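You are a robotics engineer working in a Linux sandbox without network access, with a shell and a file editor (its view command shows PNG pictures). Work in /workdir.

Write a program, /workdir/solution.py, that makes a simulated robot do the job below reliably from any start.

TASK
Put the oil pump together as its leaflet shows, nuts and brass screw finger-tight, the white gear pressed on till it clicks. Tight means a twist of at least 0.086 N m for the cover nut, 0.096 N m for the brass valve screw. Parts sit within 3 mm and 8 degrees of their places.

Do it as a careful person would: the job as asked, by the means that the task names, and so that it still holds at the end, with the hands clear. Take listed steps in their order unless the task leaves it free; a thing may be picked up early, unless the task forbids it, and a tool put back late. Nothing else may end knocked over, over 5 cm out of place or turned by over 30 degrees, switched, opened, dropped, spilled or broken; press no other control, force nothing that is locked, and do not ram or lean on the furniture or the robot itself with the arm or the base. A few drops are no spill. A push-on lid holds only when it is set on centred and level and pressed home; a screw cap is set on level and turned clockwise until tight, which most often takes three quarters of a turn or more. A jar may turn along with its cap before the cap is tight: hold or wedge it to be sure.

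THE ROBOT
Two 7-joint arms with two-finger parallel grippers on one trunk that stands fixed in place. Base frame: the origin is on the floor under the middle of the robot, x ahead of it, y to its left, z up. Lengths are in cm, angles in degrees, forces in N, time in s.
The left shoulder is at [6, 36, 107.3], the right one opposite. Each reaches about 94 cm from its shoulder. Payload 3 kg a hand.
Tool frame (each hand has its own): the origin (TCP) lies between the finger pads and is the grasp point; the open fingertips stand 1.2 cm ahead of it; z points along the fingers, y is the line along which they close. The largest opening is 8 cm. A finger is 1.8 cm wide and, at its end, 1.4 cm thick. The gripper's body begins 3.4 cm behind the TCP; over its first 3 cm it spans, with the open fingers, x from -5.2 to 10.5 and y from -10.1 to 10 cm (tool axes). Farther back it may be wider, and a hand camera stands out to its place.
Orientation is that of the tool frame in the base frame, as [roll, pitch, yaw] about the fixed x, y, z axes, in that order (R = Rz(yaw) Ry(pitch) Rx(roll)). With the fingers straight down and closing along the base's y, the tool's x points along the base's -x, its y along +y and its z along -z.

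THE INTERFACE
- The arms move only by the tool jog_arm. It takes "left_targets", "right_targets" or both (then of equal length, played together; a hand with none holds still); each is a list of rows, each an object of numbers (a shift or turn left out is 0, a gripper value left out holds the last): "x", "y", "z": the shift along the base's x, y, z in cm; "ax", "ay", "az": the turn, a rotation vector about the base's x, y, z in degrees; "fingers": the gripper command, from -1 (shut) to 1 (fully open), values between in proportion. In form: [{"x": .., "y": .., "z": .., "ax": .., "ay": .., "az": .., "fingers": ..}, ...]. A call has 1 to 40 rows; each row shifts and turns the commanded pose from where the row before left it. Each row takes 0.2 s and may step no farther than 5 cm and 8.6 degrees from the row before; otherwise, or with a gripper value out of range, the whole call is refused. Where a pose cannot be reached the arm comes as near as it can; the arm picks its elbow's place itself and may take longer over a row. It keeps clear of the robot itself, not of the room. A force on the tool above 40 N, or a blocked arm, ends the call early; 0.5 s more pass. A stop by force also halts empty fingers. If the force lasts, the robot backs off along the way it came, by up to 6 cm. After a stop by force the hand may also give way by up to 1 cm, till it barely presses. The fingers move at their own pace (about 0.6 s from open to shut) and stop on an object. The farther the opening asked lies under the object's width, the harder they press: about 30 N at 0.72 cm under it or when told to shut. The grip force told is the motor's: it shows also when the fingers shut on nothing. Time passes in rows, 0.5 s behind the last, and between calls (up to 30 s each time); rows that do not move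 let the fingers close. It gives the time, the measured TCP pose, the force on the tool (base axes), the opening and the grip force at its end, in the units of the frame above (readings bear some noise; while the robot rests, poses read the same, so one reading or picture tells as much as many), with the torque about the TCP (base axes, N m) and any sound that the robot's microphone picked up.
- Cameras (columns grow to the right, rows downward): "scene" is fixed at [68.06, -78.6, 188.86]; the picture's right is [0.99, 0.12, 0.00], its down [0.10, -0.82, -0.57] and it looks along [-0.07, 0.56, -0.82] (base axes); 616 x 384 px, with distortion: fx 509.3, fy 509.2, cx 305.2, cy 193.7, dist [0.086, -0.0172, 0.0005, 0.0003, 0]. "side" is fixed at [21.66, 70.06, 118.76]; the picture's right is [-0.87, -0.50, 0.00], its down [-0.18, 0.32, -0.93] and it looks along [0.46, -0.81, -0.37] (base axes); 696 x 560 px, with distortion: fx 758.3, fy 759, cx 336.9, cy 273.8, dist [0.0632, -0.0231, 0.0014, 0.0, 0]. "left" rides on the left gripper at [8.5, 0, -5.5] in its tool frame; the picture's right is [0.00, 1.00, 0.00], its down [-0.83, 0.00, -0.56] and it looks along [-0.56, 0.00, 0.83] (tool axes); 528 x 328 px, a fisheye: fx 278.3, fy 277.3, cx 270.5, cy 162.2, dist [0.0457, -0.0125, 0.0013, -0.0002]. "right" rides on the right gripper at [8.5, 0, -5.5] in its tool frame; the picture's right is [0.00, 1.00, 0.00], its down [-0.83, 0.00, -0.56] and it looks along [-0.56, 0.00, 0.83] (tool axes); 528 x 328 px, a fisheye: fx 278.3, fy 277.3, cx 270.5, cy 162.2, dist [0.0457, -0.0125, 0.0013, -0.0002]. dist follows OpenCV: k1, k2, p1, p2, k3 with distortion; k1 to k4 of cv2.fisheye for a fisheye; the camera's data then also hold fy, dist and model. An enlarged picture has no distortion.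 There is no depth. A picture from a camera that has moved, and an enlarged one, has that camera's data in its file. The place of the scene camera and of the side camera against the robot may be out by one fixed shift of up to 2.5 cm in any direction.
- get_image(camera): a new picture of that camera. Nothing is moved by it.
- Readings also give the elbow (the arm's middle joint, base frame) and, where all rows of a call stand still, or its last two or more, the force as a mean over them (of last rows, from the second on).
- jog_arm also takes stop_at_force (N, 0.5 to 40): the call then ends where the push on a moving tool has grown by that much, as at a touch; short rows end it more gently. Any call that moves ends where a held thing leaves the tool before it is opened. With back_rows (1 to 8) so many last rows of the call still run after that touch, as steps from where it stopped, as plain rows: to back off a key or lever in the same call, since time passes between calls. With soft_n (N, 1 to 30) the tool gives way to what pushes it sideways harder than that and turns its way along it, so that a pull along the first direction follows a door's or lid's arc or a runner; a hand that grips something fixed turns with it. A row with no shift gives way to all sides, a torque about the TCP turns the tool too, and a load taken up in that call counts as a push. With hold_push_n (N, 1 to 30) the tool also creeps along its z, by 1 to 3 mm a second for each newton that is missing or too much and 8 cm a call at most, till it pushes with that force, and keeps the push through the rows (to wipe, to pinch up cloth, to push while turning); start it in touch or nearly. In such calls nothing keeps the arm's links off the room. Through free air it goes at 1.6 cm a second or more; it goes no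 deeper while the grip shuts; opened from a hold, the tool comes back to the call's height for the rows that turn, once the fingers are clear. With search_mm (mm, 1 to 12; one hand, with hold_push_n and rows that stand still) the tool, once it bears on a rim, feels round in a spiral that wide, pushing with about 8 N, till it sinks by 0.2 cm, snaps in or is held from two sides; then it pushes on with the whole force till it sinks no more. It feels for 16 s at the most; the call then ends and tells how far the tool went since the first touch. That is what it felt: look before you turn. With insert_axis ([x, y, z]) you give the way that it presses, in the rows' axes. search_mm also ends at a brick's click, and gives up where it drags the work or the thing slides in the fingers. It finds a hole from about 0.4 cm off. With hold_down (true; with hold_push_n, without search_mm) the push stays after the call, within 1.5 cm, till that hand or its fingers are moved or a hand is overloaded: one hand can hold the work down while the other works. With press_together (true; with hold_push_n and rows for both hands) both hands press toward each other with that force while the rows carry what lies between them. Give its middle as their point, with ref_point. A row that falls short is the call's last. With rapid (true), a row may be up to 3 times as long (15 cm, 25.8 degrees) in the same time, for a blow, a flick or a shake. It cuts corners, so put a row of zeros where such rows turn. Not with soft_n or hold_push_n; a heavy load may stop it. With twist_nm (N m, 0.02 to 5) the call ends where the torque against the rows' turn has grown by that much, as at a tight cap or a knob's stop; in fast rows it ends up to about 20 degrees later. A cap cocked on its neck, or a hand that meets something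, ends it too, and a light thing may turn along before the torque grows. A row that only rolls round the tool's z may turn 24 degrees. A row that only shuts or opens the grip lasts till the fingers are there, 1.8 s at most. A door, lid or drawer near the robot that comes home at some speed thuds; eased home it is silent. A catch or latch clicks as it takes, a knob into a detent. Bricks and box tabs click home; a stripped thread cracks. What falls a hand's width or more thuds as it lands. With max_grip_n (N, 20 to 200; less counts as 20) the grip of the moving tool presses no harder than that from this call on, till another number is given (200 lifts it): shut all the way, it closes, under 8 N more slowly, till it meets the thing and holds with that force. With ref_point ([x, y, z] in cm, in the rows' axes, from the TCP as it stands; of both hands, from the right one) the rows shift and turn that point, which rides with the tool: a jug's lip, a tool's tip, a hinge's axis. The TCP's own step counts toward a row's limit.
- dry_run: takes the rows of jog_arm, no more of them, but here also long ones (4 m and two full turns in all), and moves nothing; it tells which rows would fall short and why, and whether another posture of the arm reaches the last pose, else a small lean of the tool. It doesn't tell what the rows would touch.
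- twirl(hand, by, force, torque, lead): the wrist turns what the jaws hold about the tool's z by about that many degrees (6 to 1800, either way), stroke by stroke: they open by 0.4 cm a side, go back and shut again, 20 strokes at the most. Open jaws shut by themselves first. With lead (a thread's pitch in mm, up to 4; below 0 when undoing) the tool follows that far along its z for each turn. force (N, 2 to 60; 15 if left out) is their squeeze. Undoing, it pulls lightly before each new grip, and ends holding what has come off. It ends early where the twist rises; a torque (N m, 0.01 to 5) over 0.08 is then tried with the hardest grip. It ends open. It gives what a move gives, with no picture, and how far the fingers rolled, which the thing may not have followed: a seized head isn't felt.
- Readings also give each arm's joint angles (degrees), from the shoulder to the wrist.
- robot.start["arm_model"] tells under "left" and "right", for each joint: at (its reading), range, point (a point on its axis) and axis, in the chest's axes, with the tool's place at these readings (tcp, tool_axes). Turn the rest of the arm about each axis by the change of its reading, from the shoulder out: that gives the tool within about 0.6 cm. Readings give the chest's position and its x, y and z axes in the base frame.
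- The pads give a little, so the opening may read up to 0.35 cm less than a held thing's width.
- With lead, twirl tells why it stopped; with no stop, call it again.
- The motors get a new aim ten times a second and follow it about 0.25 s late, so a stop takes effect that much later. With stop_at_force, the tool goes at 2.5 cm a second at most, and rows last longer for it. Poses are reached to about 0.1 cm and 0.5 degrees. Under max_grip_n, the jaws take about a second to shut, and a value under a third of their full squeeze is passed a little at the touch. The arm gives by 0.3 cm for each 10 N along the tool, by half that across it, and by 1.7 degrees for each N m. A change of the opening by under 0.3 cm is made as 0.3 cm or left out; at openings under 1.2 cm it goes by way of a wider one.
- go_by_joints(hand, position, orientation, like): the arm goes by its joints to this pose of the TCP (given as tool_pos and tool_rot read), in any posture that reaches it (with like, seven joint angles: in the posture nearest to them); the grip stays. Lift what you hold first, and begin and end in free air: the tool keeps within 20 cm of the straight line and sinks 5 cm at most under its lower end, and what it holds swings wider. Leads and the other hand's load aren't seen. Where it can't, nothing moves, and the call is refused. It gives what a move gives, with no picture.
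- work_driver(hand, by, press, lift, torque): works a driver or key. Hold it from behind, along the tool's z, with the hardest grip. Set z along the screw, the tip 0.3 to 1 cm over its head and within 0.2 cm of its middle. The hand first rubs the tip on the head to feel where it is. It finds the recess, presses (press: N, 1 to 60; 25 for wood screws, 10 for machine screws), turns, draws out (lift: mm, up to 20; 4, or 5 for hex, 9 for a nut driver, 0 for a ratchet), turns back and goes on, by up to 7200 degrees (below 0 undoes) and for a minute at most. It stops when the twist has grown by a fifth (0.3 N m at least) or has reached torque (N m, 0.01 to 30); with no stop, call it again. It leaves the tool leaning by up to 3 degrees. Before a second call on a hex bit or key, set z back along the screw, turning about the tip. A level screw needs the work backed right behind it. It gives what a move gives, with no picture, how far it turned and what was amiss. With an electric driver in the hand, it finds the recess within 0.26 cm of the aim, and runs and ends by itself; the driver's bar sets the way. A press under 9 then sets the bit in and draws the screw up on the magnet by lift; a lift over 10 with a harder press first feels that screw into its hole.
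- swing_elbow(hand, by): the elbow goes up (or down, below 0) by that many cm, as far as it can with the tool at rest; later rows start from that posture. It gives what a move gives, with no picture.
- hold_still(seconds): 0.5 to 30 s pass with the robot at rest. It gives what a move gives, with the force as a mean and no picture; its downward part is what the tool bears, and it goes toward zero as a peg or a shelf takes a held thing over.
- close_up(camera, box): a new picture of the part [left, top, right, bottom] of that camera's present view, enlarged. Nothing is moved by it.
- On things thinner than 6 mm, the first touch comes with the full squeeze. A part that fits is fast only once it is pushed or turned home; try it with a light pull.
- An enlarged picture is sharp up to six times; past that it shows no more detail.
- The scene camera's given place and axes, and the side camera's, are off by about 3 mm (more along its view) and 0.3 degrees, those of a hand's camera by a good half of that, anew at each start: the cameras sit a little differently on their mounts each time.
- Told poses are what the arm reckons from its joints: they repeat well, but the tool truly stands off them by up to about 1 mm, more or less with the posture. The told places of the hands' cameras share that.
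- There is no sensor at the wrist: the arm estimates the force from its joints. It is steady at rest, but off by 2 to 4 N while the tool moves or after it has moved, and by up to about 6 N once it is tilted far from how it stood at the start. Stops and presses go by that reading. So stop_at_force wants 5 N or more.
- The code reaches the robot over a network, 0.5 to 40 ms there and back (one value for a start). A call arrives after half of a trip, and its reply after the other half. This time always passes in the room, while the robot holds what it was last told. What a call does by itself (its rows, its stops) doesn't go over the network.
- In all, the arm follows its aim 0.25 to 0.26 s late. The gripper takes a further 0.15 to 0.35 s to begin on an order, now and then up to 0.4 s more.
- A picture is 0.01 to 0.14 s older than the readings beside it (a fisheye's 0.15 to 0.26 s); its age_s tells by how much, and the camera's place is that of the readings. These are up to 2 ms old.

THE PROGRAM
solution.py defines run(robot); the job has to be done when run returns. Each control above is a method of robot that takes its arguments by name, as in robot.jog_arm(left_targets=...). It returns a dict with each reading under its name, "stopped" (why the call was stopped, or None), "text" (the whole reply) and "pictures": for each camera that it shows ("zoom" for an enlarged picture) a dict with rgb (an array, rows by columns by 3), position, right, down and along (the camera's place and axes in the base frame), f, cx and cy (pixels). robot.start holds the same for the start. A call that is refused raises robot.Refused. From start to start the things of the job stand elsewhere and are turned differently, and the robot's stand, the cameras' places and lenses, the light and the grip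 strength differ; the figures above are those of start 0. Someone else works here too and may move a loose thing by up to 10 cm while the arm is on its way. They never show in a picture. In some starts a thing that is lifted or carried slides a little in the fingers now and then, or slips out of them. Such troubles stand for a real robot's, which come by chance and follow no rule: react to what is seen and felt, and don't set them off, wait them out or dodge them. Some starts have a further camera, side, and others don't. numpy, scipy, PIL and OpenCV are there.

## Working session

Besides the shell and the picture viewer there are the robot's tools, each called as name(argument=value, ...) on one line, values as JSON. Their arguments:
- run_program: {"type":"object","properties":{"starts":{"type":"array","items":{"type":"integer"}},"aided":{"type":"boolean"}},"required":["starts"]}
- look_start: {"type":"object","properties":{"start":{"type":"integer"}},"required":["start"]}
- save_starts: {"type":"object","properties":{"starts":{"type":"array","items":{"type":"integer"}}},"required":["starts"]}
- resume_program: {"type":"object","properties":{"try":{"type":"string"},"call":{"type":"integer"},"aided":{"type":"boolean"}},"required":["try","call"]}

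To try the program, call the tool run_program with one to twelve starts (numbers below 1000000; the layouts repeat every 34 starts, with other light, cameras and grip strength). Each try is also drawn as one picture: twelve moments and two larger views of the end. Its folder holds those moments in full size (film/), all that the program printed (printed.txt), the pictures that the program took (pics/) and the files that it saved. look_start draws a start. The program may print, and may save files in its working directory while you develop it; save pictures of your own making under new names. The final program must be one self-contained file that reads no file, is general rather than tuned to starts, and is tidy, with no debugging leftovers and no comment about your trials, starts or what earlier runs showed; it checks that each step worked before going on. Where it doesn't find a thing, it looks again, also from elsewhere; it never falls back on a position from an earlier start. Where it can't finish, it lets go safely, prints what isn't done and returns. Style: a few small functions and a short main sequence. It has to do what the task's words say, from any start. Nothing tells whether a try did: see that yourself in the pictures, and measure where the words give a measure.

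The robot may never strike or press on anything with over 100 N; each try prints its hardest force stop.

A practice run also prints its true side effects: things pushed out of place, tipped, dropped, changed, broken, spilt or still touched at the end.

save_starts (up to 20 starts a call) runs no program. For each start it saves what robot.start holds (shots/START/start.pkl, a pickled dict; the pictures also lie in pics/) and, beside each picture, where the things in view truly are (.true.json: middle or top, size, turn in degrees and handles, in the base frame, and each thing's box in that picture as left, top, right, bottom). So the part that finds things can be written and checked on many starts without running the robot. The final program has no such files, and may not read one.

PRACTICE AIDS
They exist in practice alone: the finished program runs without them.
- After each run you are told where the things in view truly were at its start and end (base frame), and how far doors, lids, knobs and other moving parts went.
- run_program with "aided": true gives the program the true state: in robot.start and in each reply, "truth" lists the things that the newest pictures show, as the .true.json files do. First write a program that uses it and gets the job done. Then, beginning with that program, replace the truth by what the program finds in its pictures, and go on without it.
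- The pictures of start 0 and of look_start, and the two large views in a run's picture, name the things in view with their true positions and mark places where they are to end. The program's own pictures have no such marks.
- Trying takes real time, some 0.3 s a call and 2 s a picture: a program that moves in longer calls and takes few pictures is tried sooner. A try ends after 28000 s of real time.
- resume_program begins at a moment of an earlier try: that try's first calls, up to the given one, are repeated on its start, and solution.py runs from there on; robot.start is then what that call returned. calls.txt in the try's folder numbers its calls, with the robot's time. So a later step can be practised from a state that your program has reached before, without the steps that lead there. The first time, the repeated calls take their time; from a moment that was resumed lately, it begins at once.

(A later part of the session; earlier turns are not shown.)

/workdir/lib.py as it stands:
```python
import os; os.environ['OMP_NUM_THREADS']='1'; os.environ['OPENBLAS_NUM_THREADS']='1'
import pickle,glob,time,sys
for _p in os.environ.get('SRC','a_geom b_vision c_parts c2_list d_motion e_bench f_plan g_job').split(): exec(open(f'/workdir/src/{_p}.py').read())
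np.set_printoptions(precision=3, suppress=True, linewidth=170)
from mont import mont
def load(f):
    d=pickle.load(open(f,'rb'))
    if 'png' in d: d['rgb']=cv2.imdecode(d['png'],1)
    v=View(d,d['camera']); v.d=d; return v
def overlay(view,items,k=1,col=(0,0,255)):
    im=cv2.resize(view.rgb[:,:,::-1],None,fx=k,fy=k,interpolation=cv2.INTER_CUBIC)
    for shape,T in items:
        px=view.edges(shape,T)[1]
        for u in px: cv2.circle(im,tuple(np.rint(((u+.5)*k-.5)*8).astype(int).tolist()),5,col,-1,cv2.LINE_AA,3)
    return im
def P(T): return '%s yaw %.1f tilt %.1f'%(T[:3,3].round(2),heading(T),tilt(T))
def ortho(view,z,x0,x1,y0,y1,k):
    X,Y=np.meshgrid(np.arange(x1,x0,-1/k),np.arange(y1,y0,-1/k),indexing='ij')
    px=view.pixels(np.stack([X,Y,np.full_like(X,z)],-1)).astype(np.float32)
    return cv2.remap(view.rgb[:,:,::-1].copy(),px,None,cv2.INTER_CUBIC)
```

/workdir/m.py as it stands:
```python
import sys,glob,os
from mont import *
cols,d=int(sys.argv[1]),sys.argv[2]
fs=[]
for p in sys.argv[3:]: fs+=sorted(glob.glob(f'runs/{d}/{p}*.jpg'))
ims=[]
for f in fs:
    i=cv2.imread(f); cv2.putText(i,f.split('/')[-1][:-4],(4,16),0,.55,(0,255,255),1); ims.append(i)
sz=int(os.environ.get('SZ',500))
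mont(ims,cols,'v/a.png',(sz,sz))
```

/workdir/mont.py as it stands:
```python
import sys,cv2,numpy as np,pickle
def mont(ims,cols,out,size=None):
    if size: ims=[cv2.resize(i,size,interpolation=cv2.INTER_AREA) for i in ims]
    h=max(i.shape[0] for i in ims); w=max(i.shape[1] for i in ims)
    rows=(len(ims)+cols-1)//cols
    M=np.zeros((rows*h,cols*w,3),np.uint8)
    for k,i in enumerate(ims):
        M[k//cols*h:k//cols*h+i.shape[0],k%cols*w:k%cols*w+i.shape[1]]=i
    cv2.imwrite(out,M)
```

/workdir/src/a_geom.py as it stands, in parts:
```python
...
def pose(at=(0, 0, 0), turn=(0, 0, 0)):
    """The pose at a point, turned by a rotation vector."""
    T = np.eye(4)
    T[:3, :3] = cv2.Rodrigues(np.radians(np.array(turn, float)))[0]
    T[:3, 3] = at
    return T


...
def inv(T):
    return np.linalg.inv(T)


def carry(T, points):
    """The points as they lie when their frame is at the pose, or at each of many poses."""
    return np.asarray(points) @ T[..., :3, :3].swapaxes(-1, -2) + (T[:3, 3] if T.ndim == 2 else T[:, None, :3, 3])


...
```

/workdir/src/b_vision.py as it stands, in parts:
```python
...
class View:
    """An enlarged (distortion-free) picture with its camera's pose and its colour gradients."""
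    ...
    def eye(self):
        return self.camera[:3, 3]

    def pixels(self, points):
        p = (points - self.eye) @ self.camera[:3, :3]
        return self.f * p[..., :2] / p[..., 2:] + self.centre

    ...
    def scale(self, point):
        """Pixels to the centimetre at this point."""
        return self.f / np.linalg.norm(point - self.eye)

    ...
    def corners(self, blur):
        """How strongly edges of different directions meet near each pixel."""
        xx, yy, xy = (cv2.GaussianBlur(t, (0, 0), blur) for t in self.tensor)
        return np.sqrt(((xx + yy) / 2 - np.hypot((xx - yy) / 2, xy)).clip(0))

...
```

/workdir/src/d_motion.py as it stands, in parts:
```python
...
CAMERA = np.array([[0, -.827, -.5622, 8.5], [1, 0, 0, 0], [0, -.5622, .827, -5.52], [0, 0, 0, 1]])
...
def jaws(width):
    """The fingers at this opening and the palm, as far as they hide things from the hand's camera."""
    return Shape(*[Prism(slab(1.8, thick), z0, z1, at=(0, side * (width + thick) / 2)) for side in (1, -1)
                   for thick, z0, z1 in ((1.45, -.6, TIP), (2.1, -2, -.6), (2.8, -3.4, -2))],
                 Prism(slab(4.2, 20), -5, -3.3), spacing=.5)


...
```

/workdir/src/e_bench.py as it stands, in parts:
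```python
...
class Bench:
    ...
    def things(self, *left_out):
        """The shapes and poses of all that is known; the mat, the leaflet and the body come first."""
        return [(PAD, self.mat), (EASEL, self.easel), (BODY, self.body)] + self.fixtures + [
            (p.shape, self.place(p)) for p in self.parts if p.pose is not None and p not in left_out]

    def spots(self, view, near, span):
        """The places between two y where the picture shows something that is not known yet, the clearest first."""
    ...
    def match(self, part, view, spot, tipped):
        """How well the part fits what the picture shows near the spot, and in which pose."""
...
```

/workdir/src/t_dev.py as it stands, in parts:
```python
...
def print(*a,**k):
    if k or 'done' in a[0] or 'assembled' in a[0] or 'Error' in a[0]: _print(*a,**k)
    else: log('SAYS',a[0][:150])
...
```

View /workdir/v/a.png

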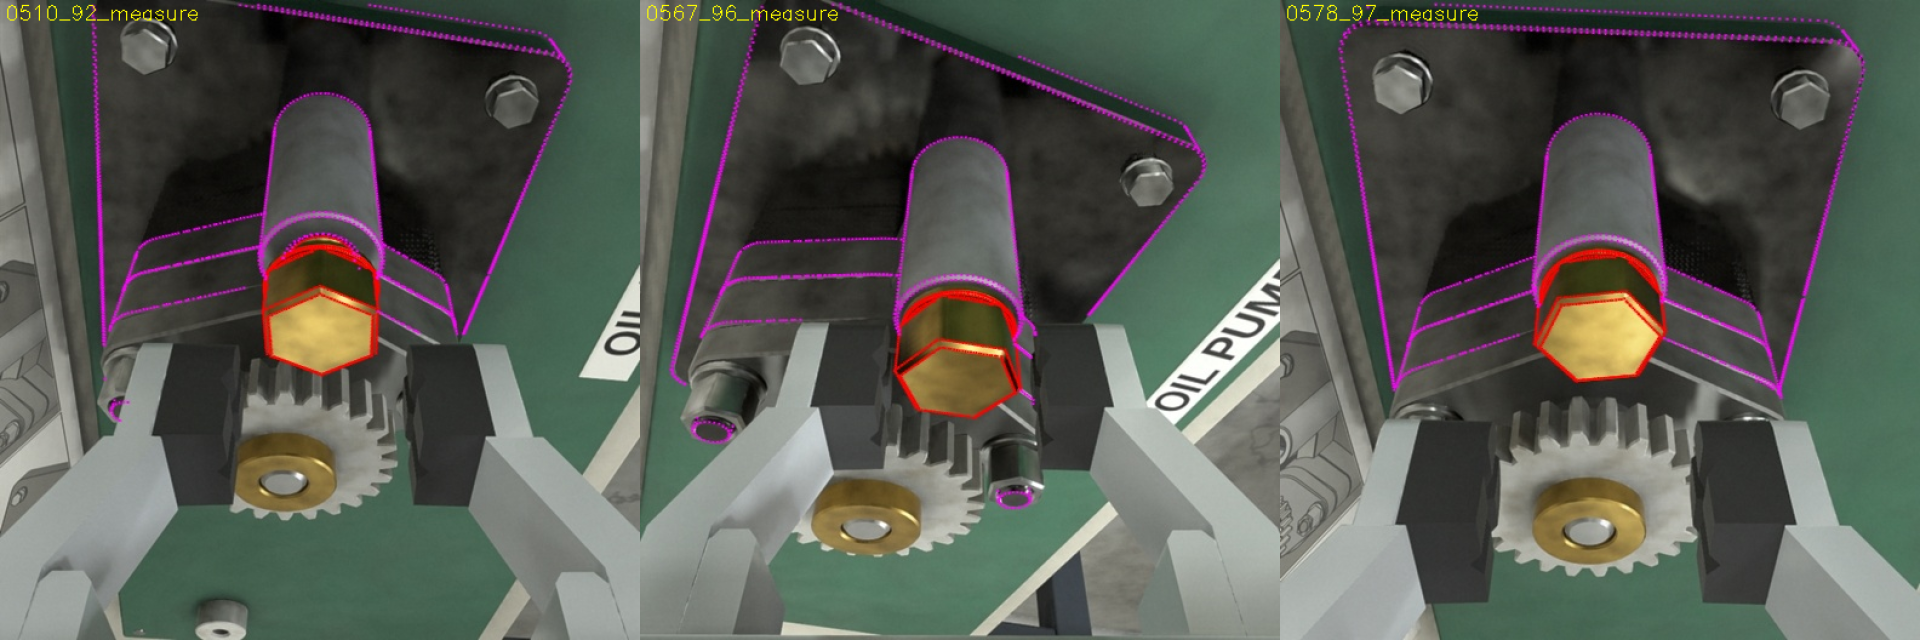

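```bash
cd /workdir && cat > mv.sh <<'E'
#!/bin/bash
awk -v a=$2 -v b=$3 '{n=substr($1,2)+0} n>=a&&n<=b' /workdir/runs/$1/moves.txt | sed -E "s/jog_arm //; s/'stop_at_force'/saf/; s/\[[-0-9., ]*\] \[\]$//; s/, /,/g" | cut -c1-${W:-150}
E
chmod +x mv.sh; ./mv.sh 023_start4 450 460; grep "^#45[0-9]\|^#4[67]" runs/023_start4/log.txt | cut -c1-200; SZ=600 python3 m.py 3 023_start4 0452 0453 0459 0467 0468 047[0-3]_*grasp; ls runs/023_start4/04[5-7]*.jpg
```

```text
#450 t823.4 l 1 {} [70.42,-14.09,85.46] [-179.9,10.3,117.5] F [1.4,-0.3,1.3] T [0.1,0.17,0.05] w 1.82 
#451 t827.6 l 18 {} [78.22,15.22,80.36] [-179.8,9.9,173.3] F [0.5,-0.5,0.4] T [0.13,0.06,0.12] w 1.82 
#453 t829.4 l 4 {} [78.41,15.25,79.14] [-179.8,9.9,173.3] F [0.3,-0.1,0.8] T [-0.07,-0.04,0.19] w 1.82 
#454 t832.0 l 10 {saf: 8} [78.39,15.19,76.53] [180.0,9.9,172.9] F [-0.6,0.8,4.1] T [-0.12,0.15,0.14] w 1.82 
#456 t833.6 l 4 {} [78.36,15.2,76.54] [179.8,10.0,173.7] F [-2.6,1.3,7.5] T [-0.09,0.3,0.08] w 1.79 
#457 t835.0 l 4 {} [78.31,15.2,76.52] [-180.0,10.7,174.3] F [-2.9,1.6,11.5] T [-0.14,0.24,0.06] w 1.79 
#458 t836.3 l 4 {} [78.34,15.21,76.51] [-180.0,9.9,174.1] F [-5.8,1.4,17.5] T [-0.4,0.34,0.08] w 1.82 
#459 t837.6 l 4 {} [78.45,15.35,75.72] [179.8,10.3,174.8] F [4.5,0.4,4.5] T [-0.02,0.12,0.28] w 1.79 
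#460 t838.7 hold_still r 0 {'seconds': 0.5} [41.95,-45.03,105.01] [-179.9,0.3,180.0] F [-1.9,1.3,-0.4] T [-0.29,-0.28,-0.05] w 5.54 
#452 t828 r699    inspect relief spring [78.23 15.23 73.93] h3.1 t0.0 [ 0.05   0.013 -0.059] True 0.64
#459 t838 r702     TROUBLE in grasp the left hand falls short of its goal
#459 t838 r702  SAYS relief spring: the left hand falls short of its goal
#459 t838 r702  RECOVER None 1.79
#464 t848 r707   overview [ 67.34 -10.14  75.2 ] h-0.2 t0.2 [70.53 -9.37 75.21] h-3.2 t0.1 [ 78.29 -10.31  74.03] h0.0 t0.2
#464 t848 r707  ==== step 8 relief spring tries 1
#464 t848 r708    plan 11.0 left direct w1.2 [78.27 15.22 76.65] y-17 l15 > [ 70.27 -14.4   81.13] y-53 l15 margin 7
#467 t857 r711    inspect relief spring [78.16 15.27 73.96] h3.1 t0.1 [-0.074  0.043  0.034] True 0.66
#473 t866 r715    grasped w 1.12 two-view [ 0.093 -0.027  2.418] 0.03
#475 t870 r718    watch held [-0.068  0.059 -0.045] [-0.5  1.3  0.1] 0.58 body [70.7  -9.21 75.21] h-2.5 t0.1 [ 0.173  0.16  -0.003] 0.71
#477 t872 r719    watch held [0.002 0.022 0.002] [-0.5  0.2  0.2] 0.58 body [70.72 -9.29 75.11] h-2.6 t0.2 [ 0.02  -0.08  -0.098] 0.69
#479 t874 r721    watch held [ 0.003 -0.006  0.003] [ 0.   0.4 -0. ] 0.63 body [70.74 -9.3  75.11] h-2.7 t0.3 [ 0.014 -0.013  0.002] 0.67
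runs/023_start4/0452_77_inspect.jpg
runs/023_start4/0459_78_trouble.jpg
runs/023_start4/0464_79_wide.jpg
runs/023_start4/0467_80_inspect.jpg
runs/023_start4/0473_81_grasp.jpg
runs/023_start4/0475_82_watch.jpg
runs/023_start4/0477_83_watch.jpg
runs/023_start4/0479_84_watch.jpg
```

View /workdir/v/a.png

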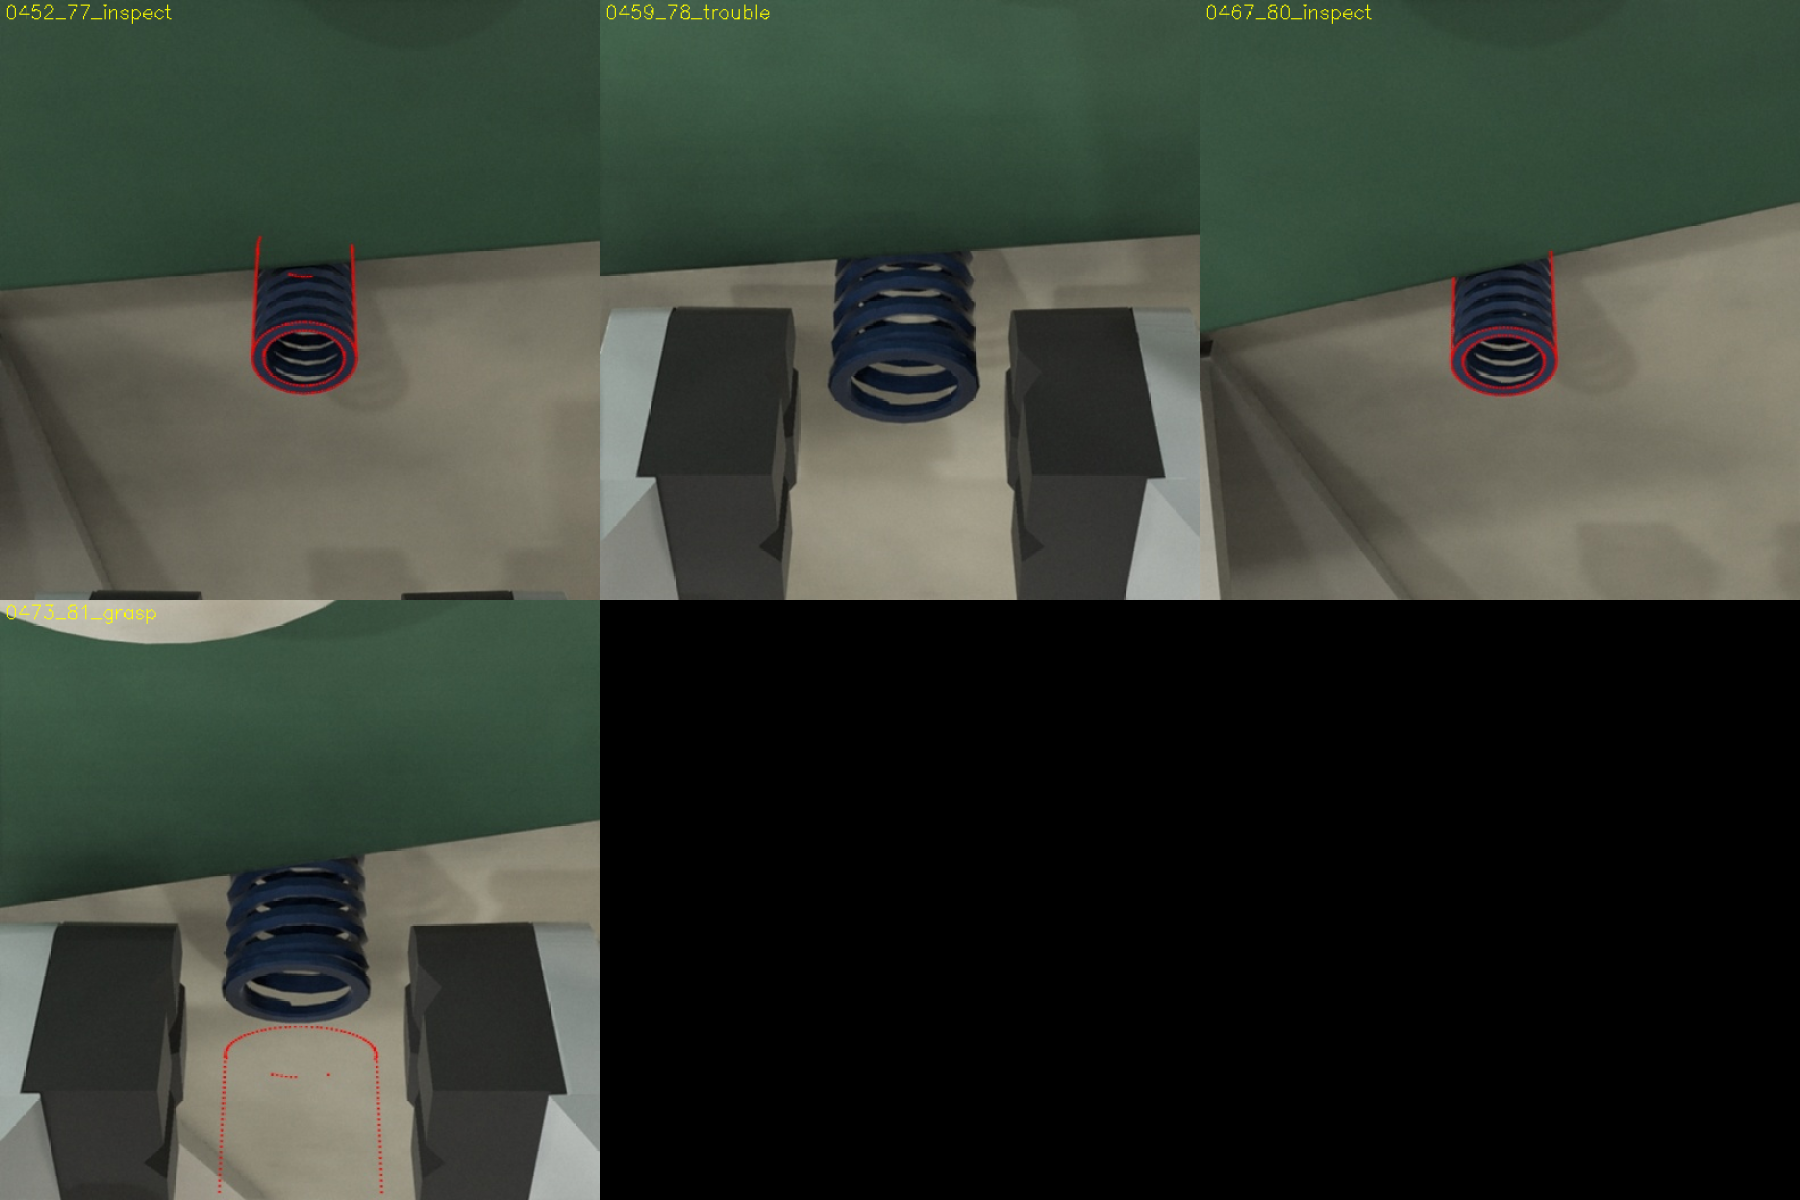

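```bash
cd /workdir && ls runs/023_start5/pics | head -60 | tr '\n' ' '; python3 - <<'E'
import glob,cv2
from mont import mont
fs=sorted(glob.glob('runs/023_start5/pics/*zoom*.png'))
ims=[]
for f in fs[5:53]:
    i=cv2.resize(cv2.imread(f),(240,240)); cv2.putText(i,f.split('/')[-1][:3],(4,16),0,.55,(0,255,255),1); ims.append(i)
mont(ims,8,'v/a.png',(240,240))
E
```

```text
000_left.json 000_left.png 000_right.json 000_right.png 000_scene.json 000_scene.png 000_side.json 000_side.png 002_left.json 002_left.png 004_right.json 004_right.png 008_zoom.json 008_zoom.png 009_zoom.json 009_zoom.png 012_zoom.json 012_zoom.png 013_zoom.json 013_zoom.png 016_zoom.json 016_zoom.png 020_zoom.json 020_zoom.png 021_zoom.json 021_zoom.png 022_zoom.json 022_zoom.png 023_zoom.json 023_zoom.png 024_zoom.json 024_zoom.png 025_zoom.json 025_zoom.png 026_zoom.json 026_zoom.png 027_zoom.json 027_zoom.png 028_zoom.json 028_zoom.png 029_zoom.json 029_zoom.png 030_zoom.json 030_zoom.png 031_zoom.json 031_zoom.png 032_zoom.json 032_zoom.png 035_zoom.json 035_zoom.png 036_zoom.json 036_zoom.png 037_zoom.json 037_zoom.png 038_zoom.json 038_zoom.png 039_zoom.json 039_zoom.png 040_zoom.json 040_zoom.png 
```

View /workdir/v/a.png

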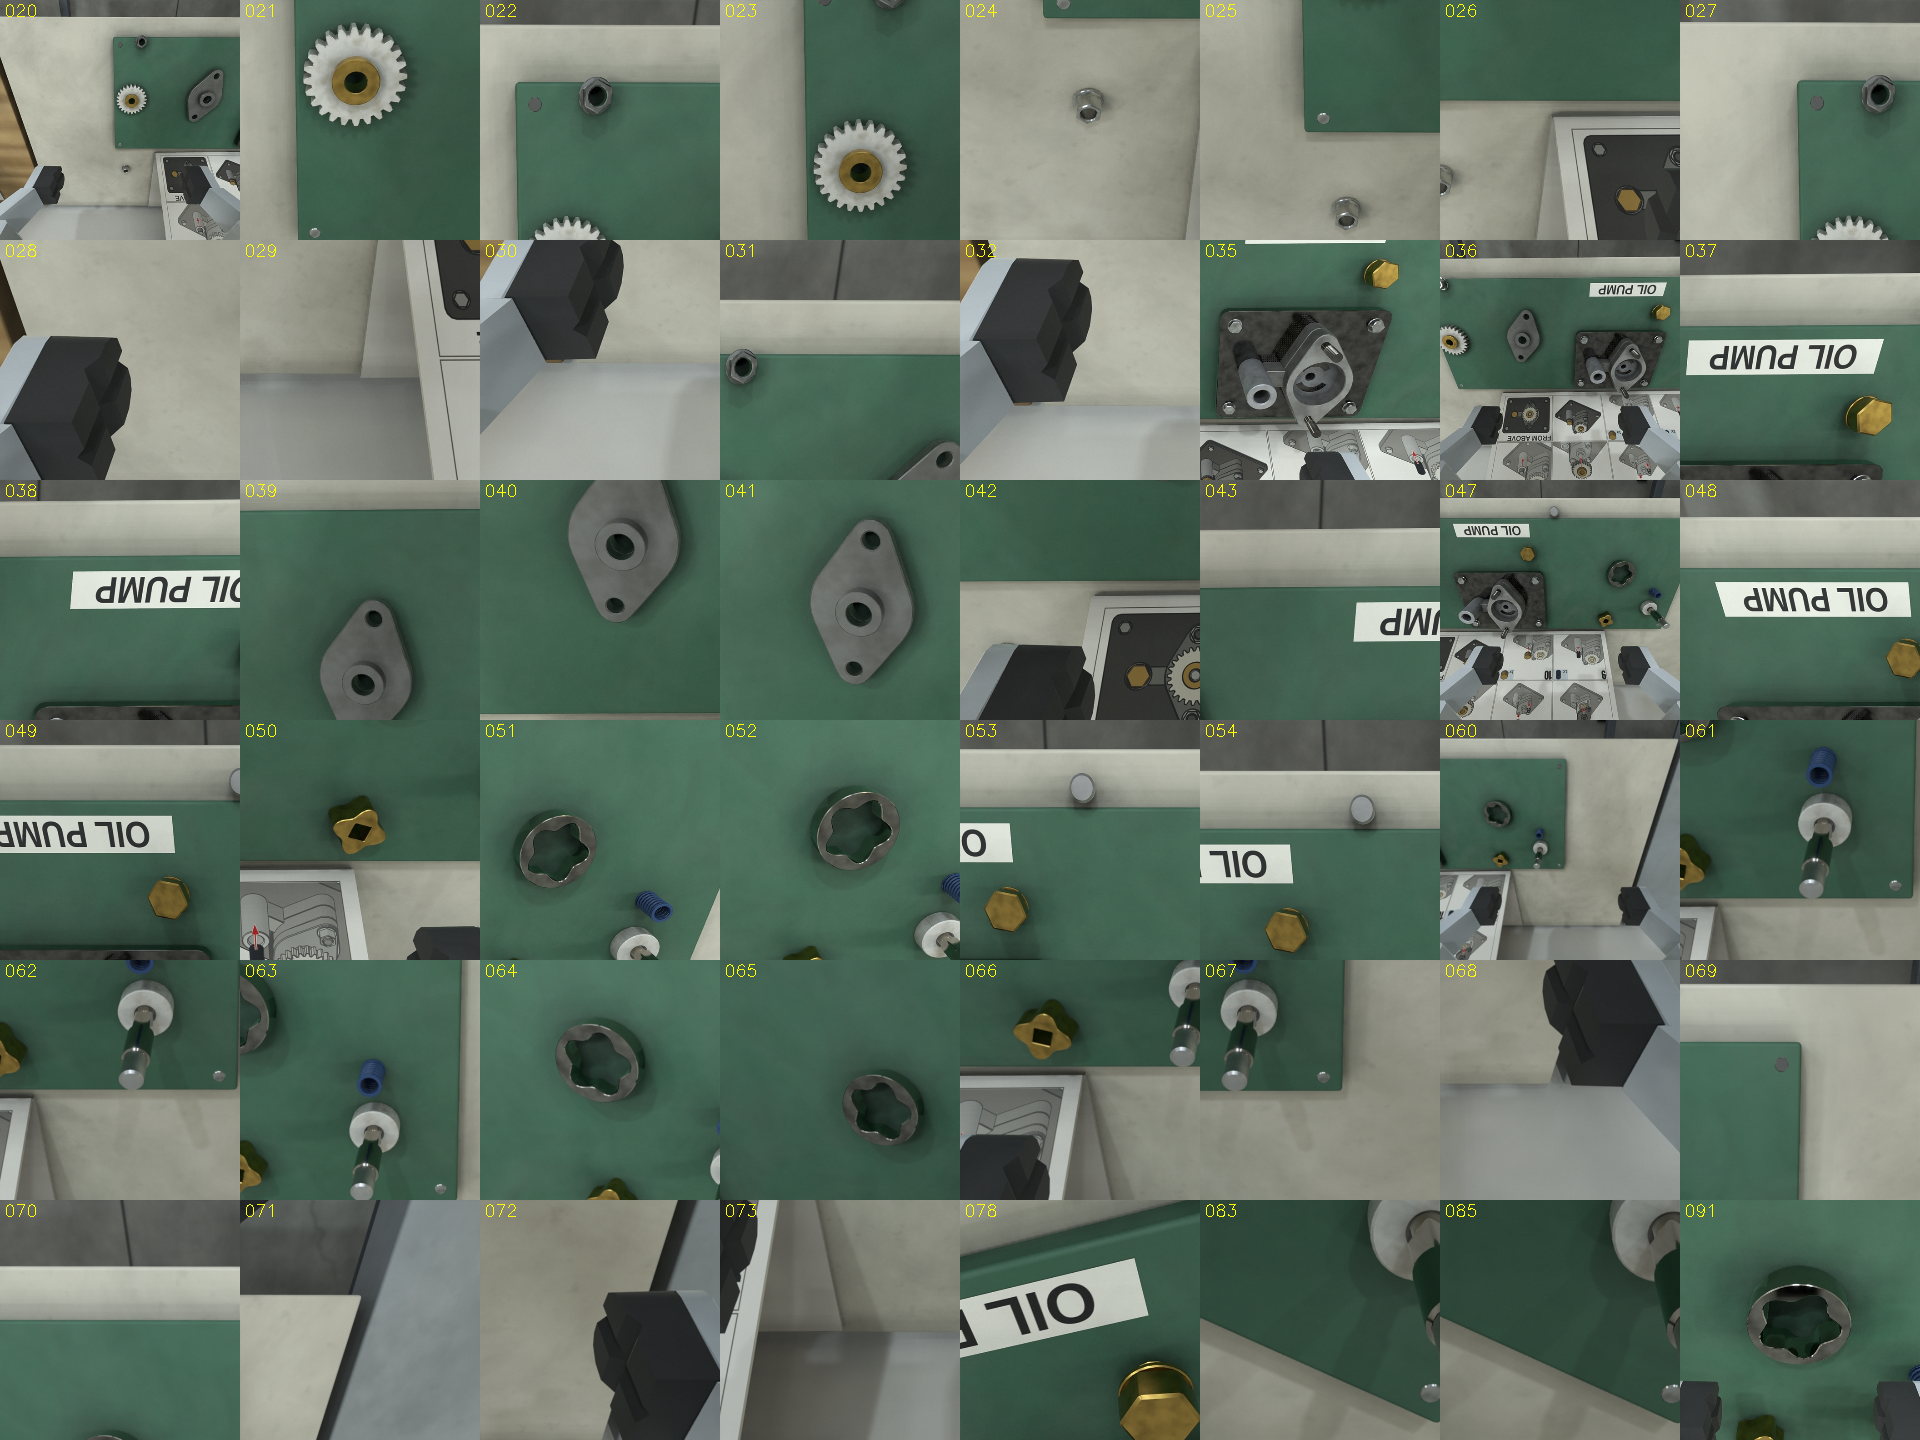

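```bash
cd /workdir && cat > e20.py <<'E'
from lib import *
import json
def pic(d,n):
    j=json.load(open(f'runs/{d}/pics/{n:03d}_zoom.json')); rgb=cv2.imread(f'runs/{d}/pics/{n:03d}_zoom.png')[:,:,::-1].copy()
    C=np.eye(4); C[:3,:3]=np.array([j['right'],j['down'],j['along']]).T; C[:3,3]=j['position']
    v=View(dict(rgb=rgb,f=j['f'],cx=j['cx'],cy=j['cy']),C); v.covers=[(jaws(8),C@inv(CAMERA))]; return v
if __name__=='__main__':
    b=Bench(); b.mat=pose((67.66,-14.95,75.2)); b.body=pose((70.7,-14.2,75.2)); b.easel=pose((78.67,-16.45,74.02))
    ims=[]
    for n,y in ((36,-10),(47,10)):
        v=pic('023_start5',n); v.covers+=b.things(); mid=carry(b.mat,(2,y,0))
        sp=b.spots(v,mid,mid[1]+np.array((-12,12))); print(np.round(sp,1))
        im=overlay(v,[]); c=v.corners(.35*v.scale(mid)); 
        for s in sp: cv2.circle(im,tuple(v.pixels(s).astype(int).tolist()),6,(0,0,255),2)
        ims+=[im,cv2.applyColorMap(np.uint8((c*300).clip(0,255)),cv2.COLORMAP_JET)]
    mont(ims,4,'v/a.png',(480,480))
    for n in (49,54):
      v=pic('023_start5',n); v.covers+=b.things()
      print(b.match(b.parts[9],v,np.array((62,-9.8,75.25)),False)[0])
E
python3 e20.py
```

```text
[[ 59.5 -14.7  75.2]
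 [ 59.5 -18.3  75.2]
 [ 70.1 -32.1  75.2]
 [ 62.7 -30.1  75.2]
 [ 66.7 -31.5  75.2]
 [ 55.3 -22.3  75.2]
 [ 77.9 -36.5  75.2]]
[[ 59.3 -14.7  75.2]
 [ 58.9 -11.3  75.2]
 [ 75.7   4.1  75.2]
 [ 66.7   4.3  75.2]
 [ 57.1  -5.5  75.2]
 [ 55.3  -7.3  75.2]]
0.706947269779242
0.7088068244721442
```

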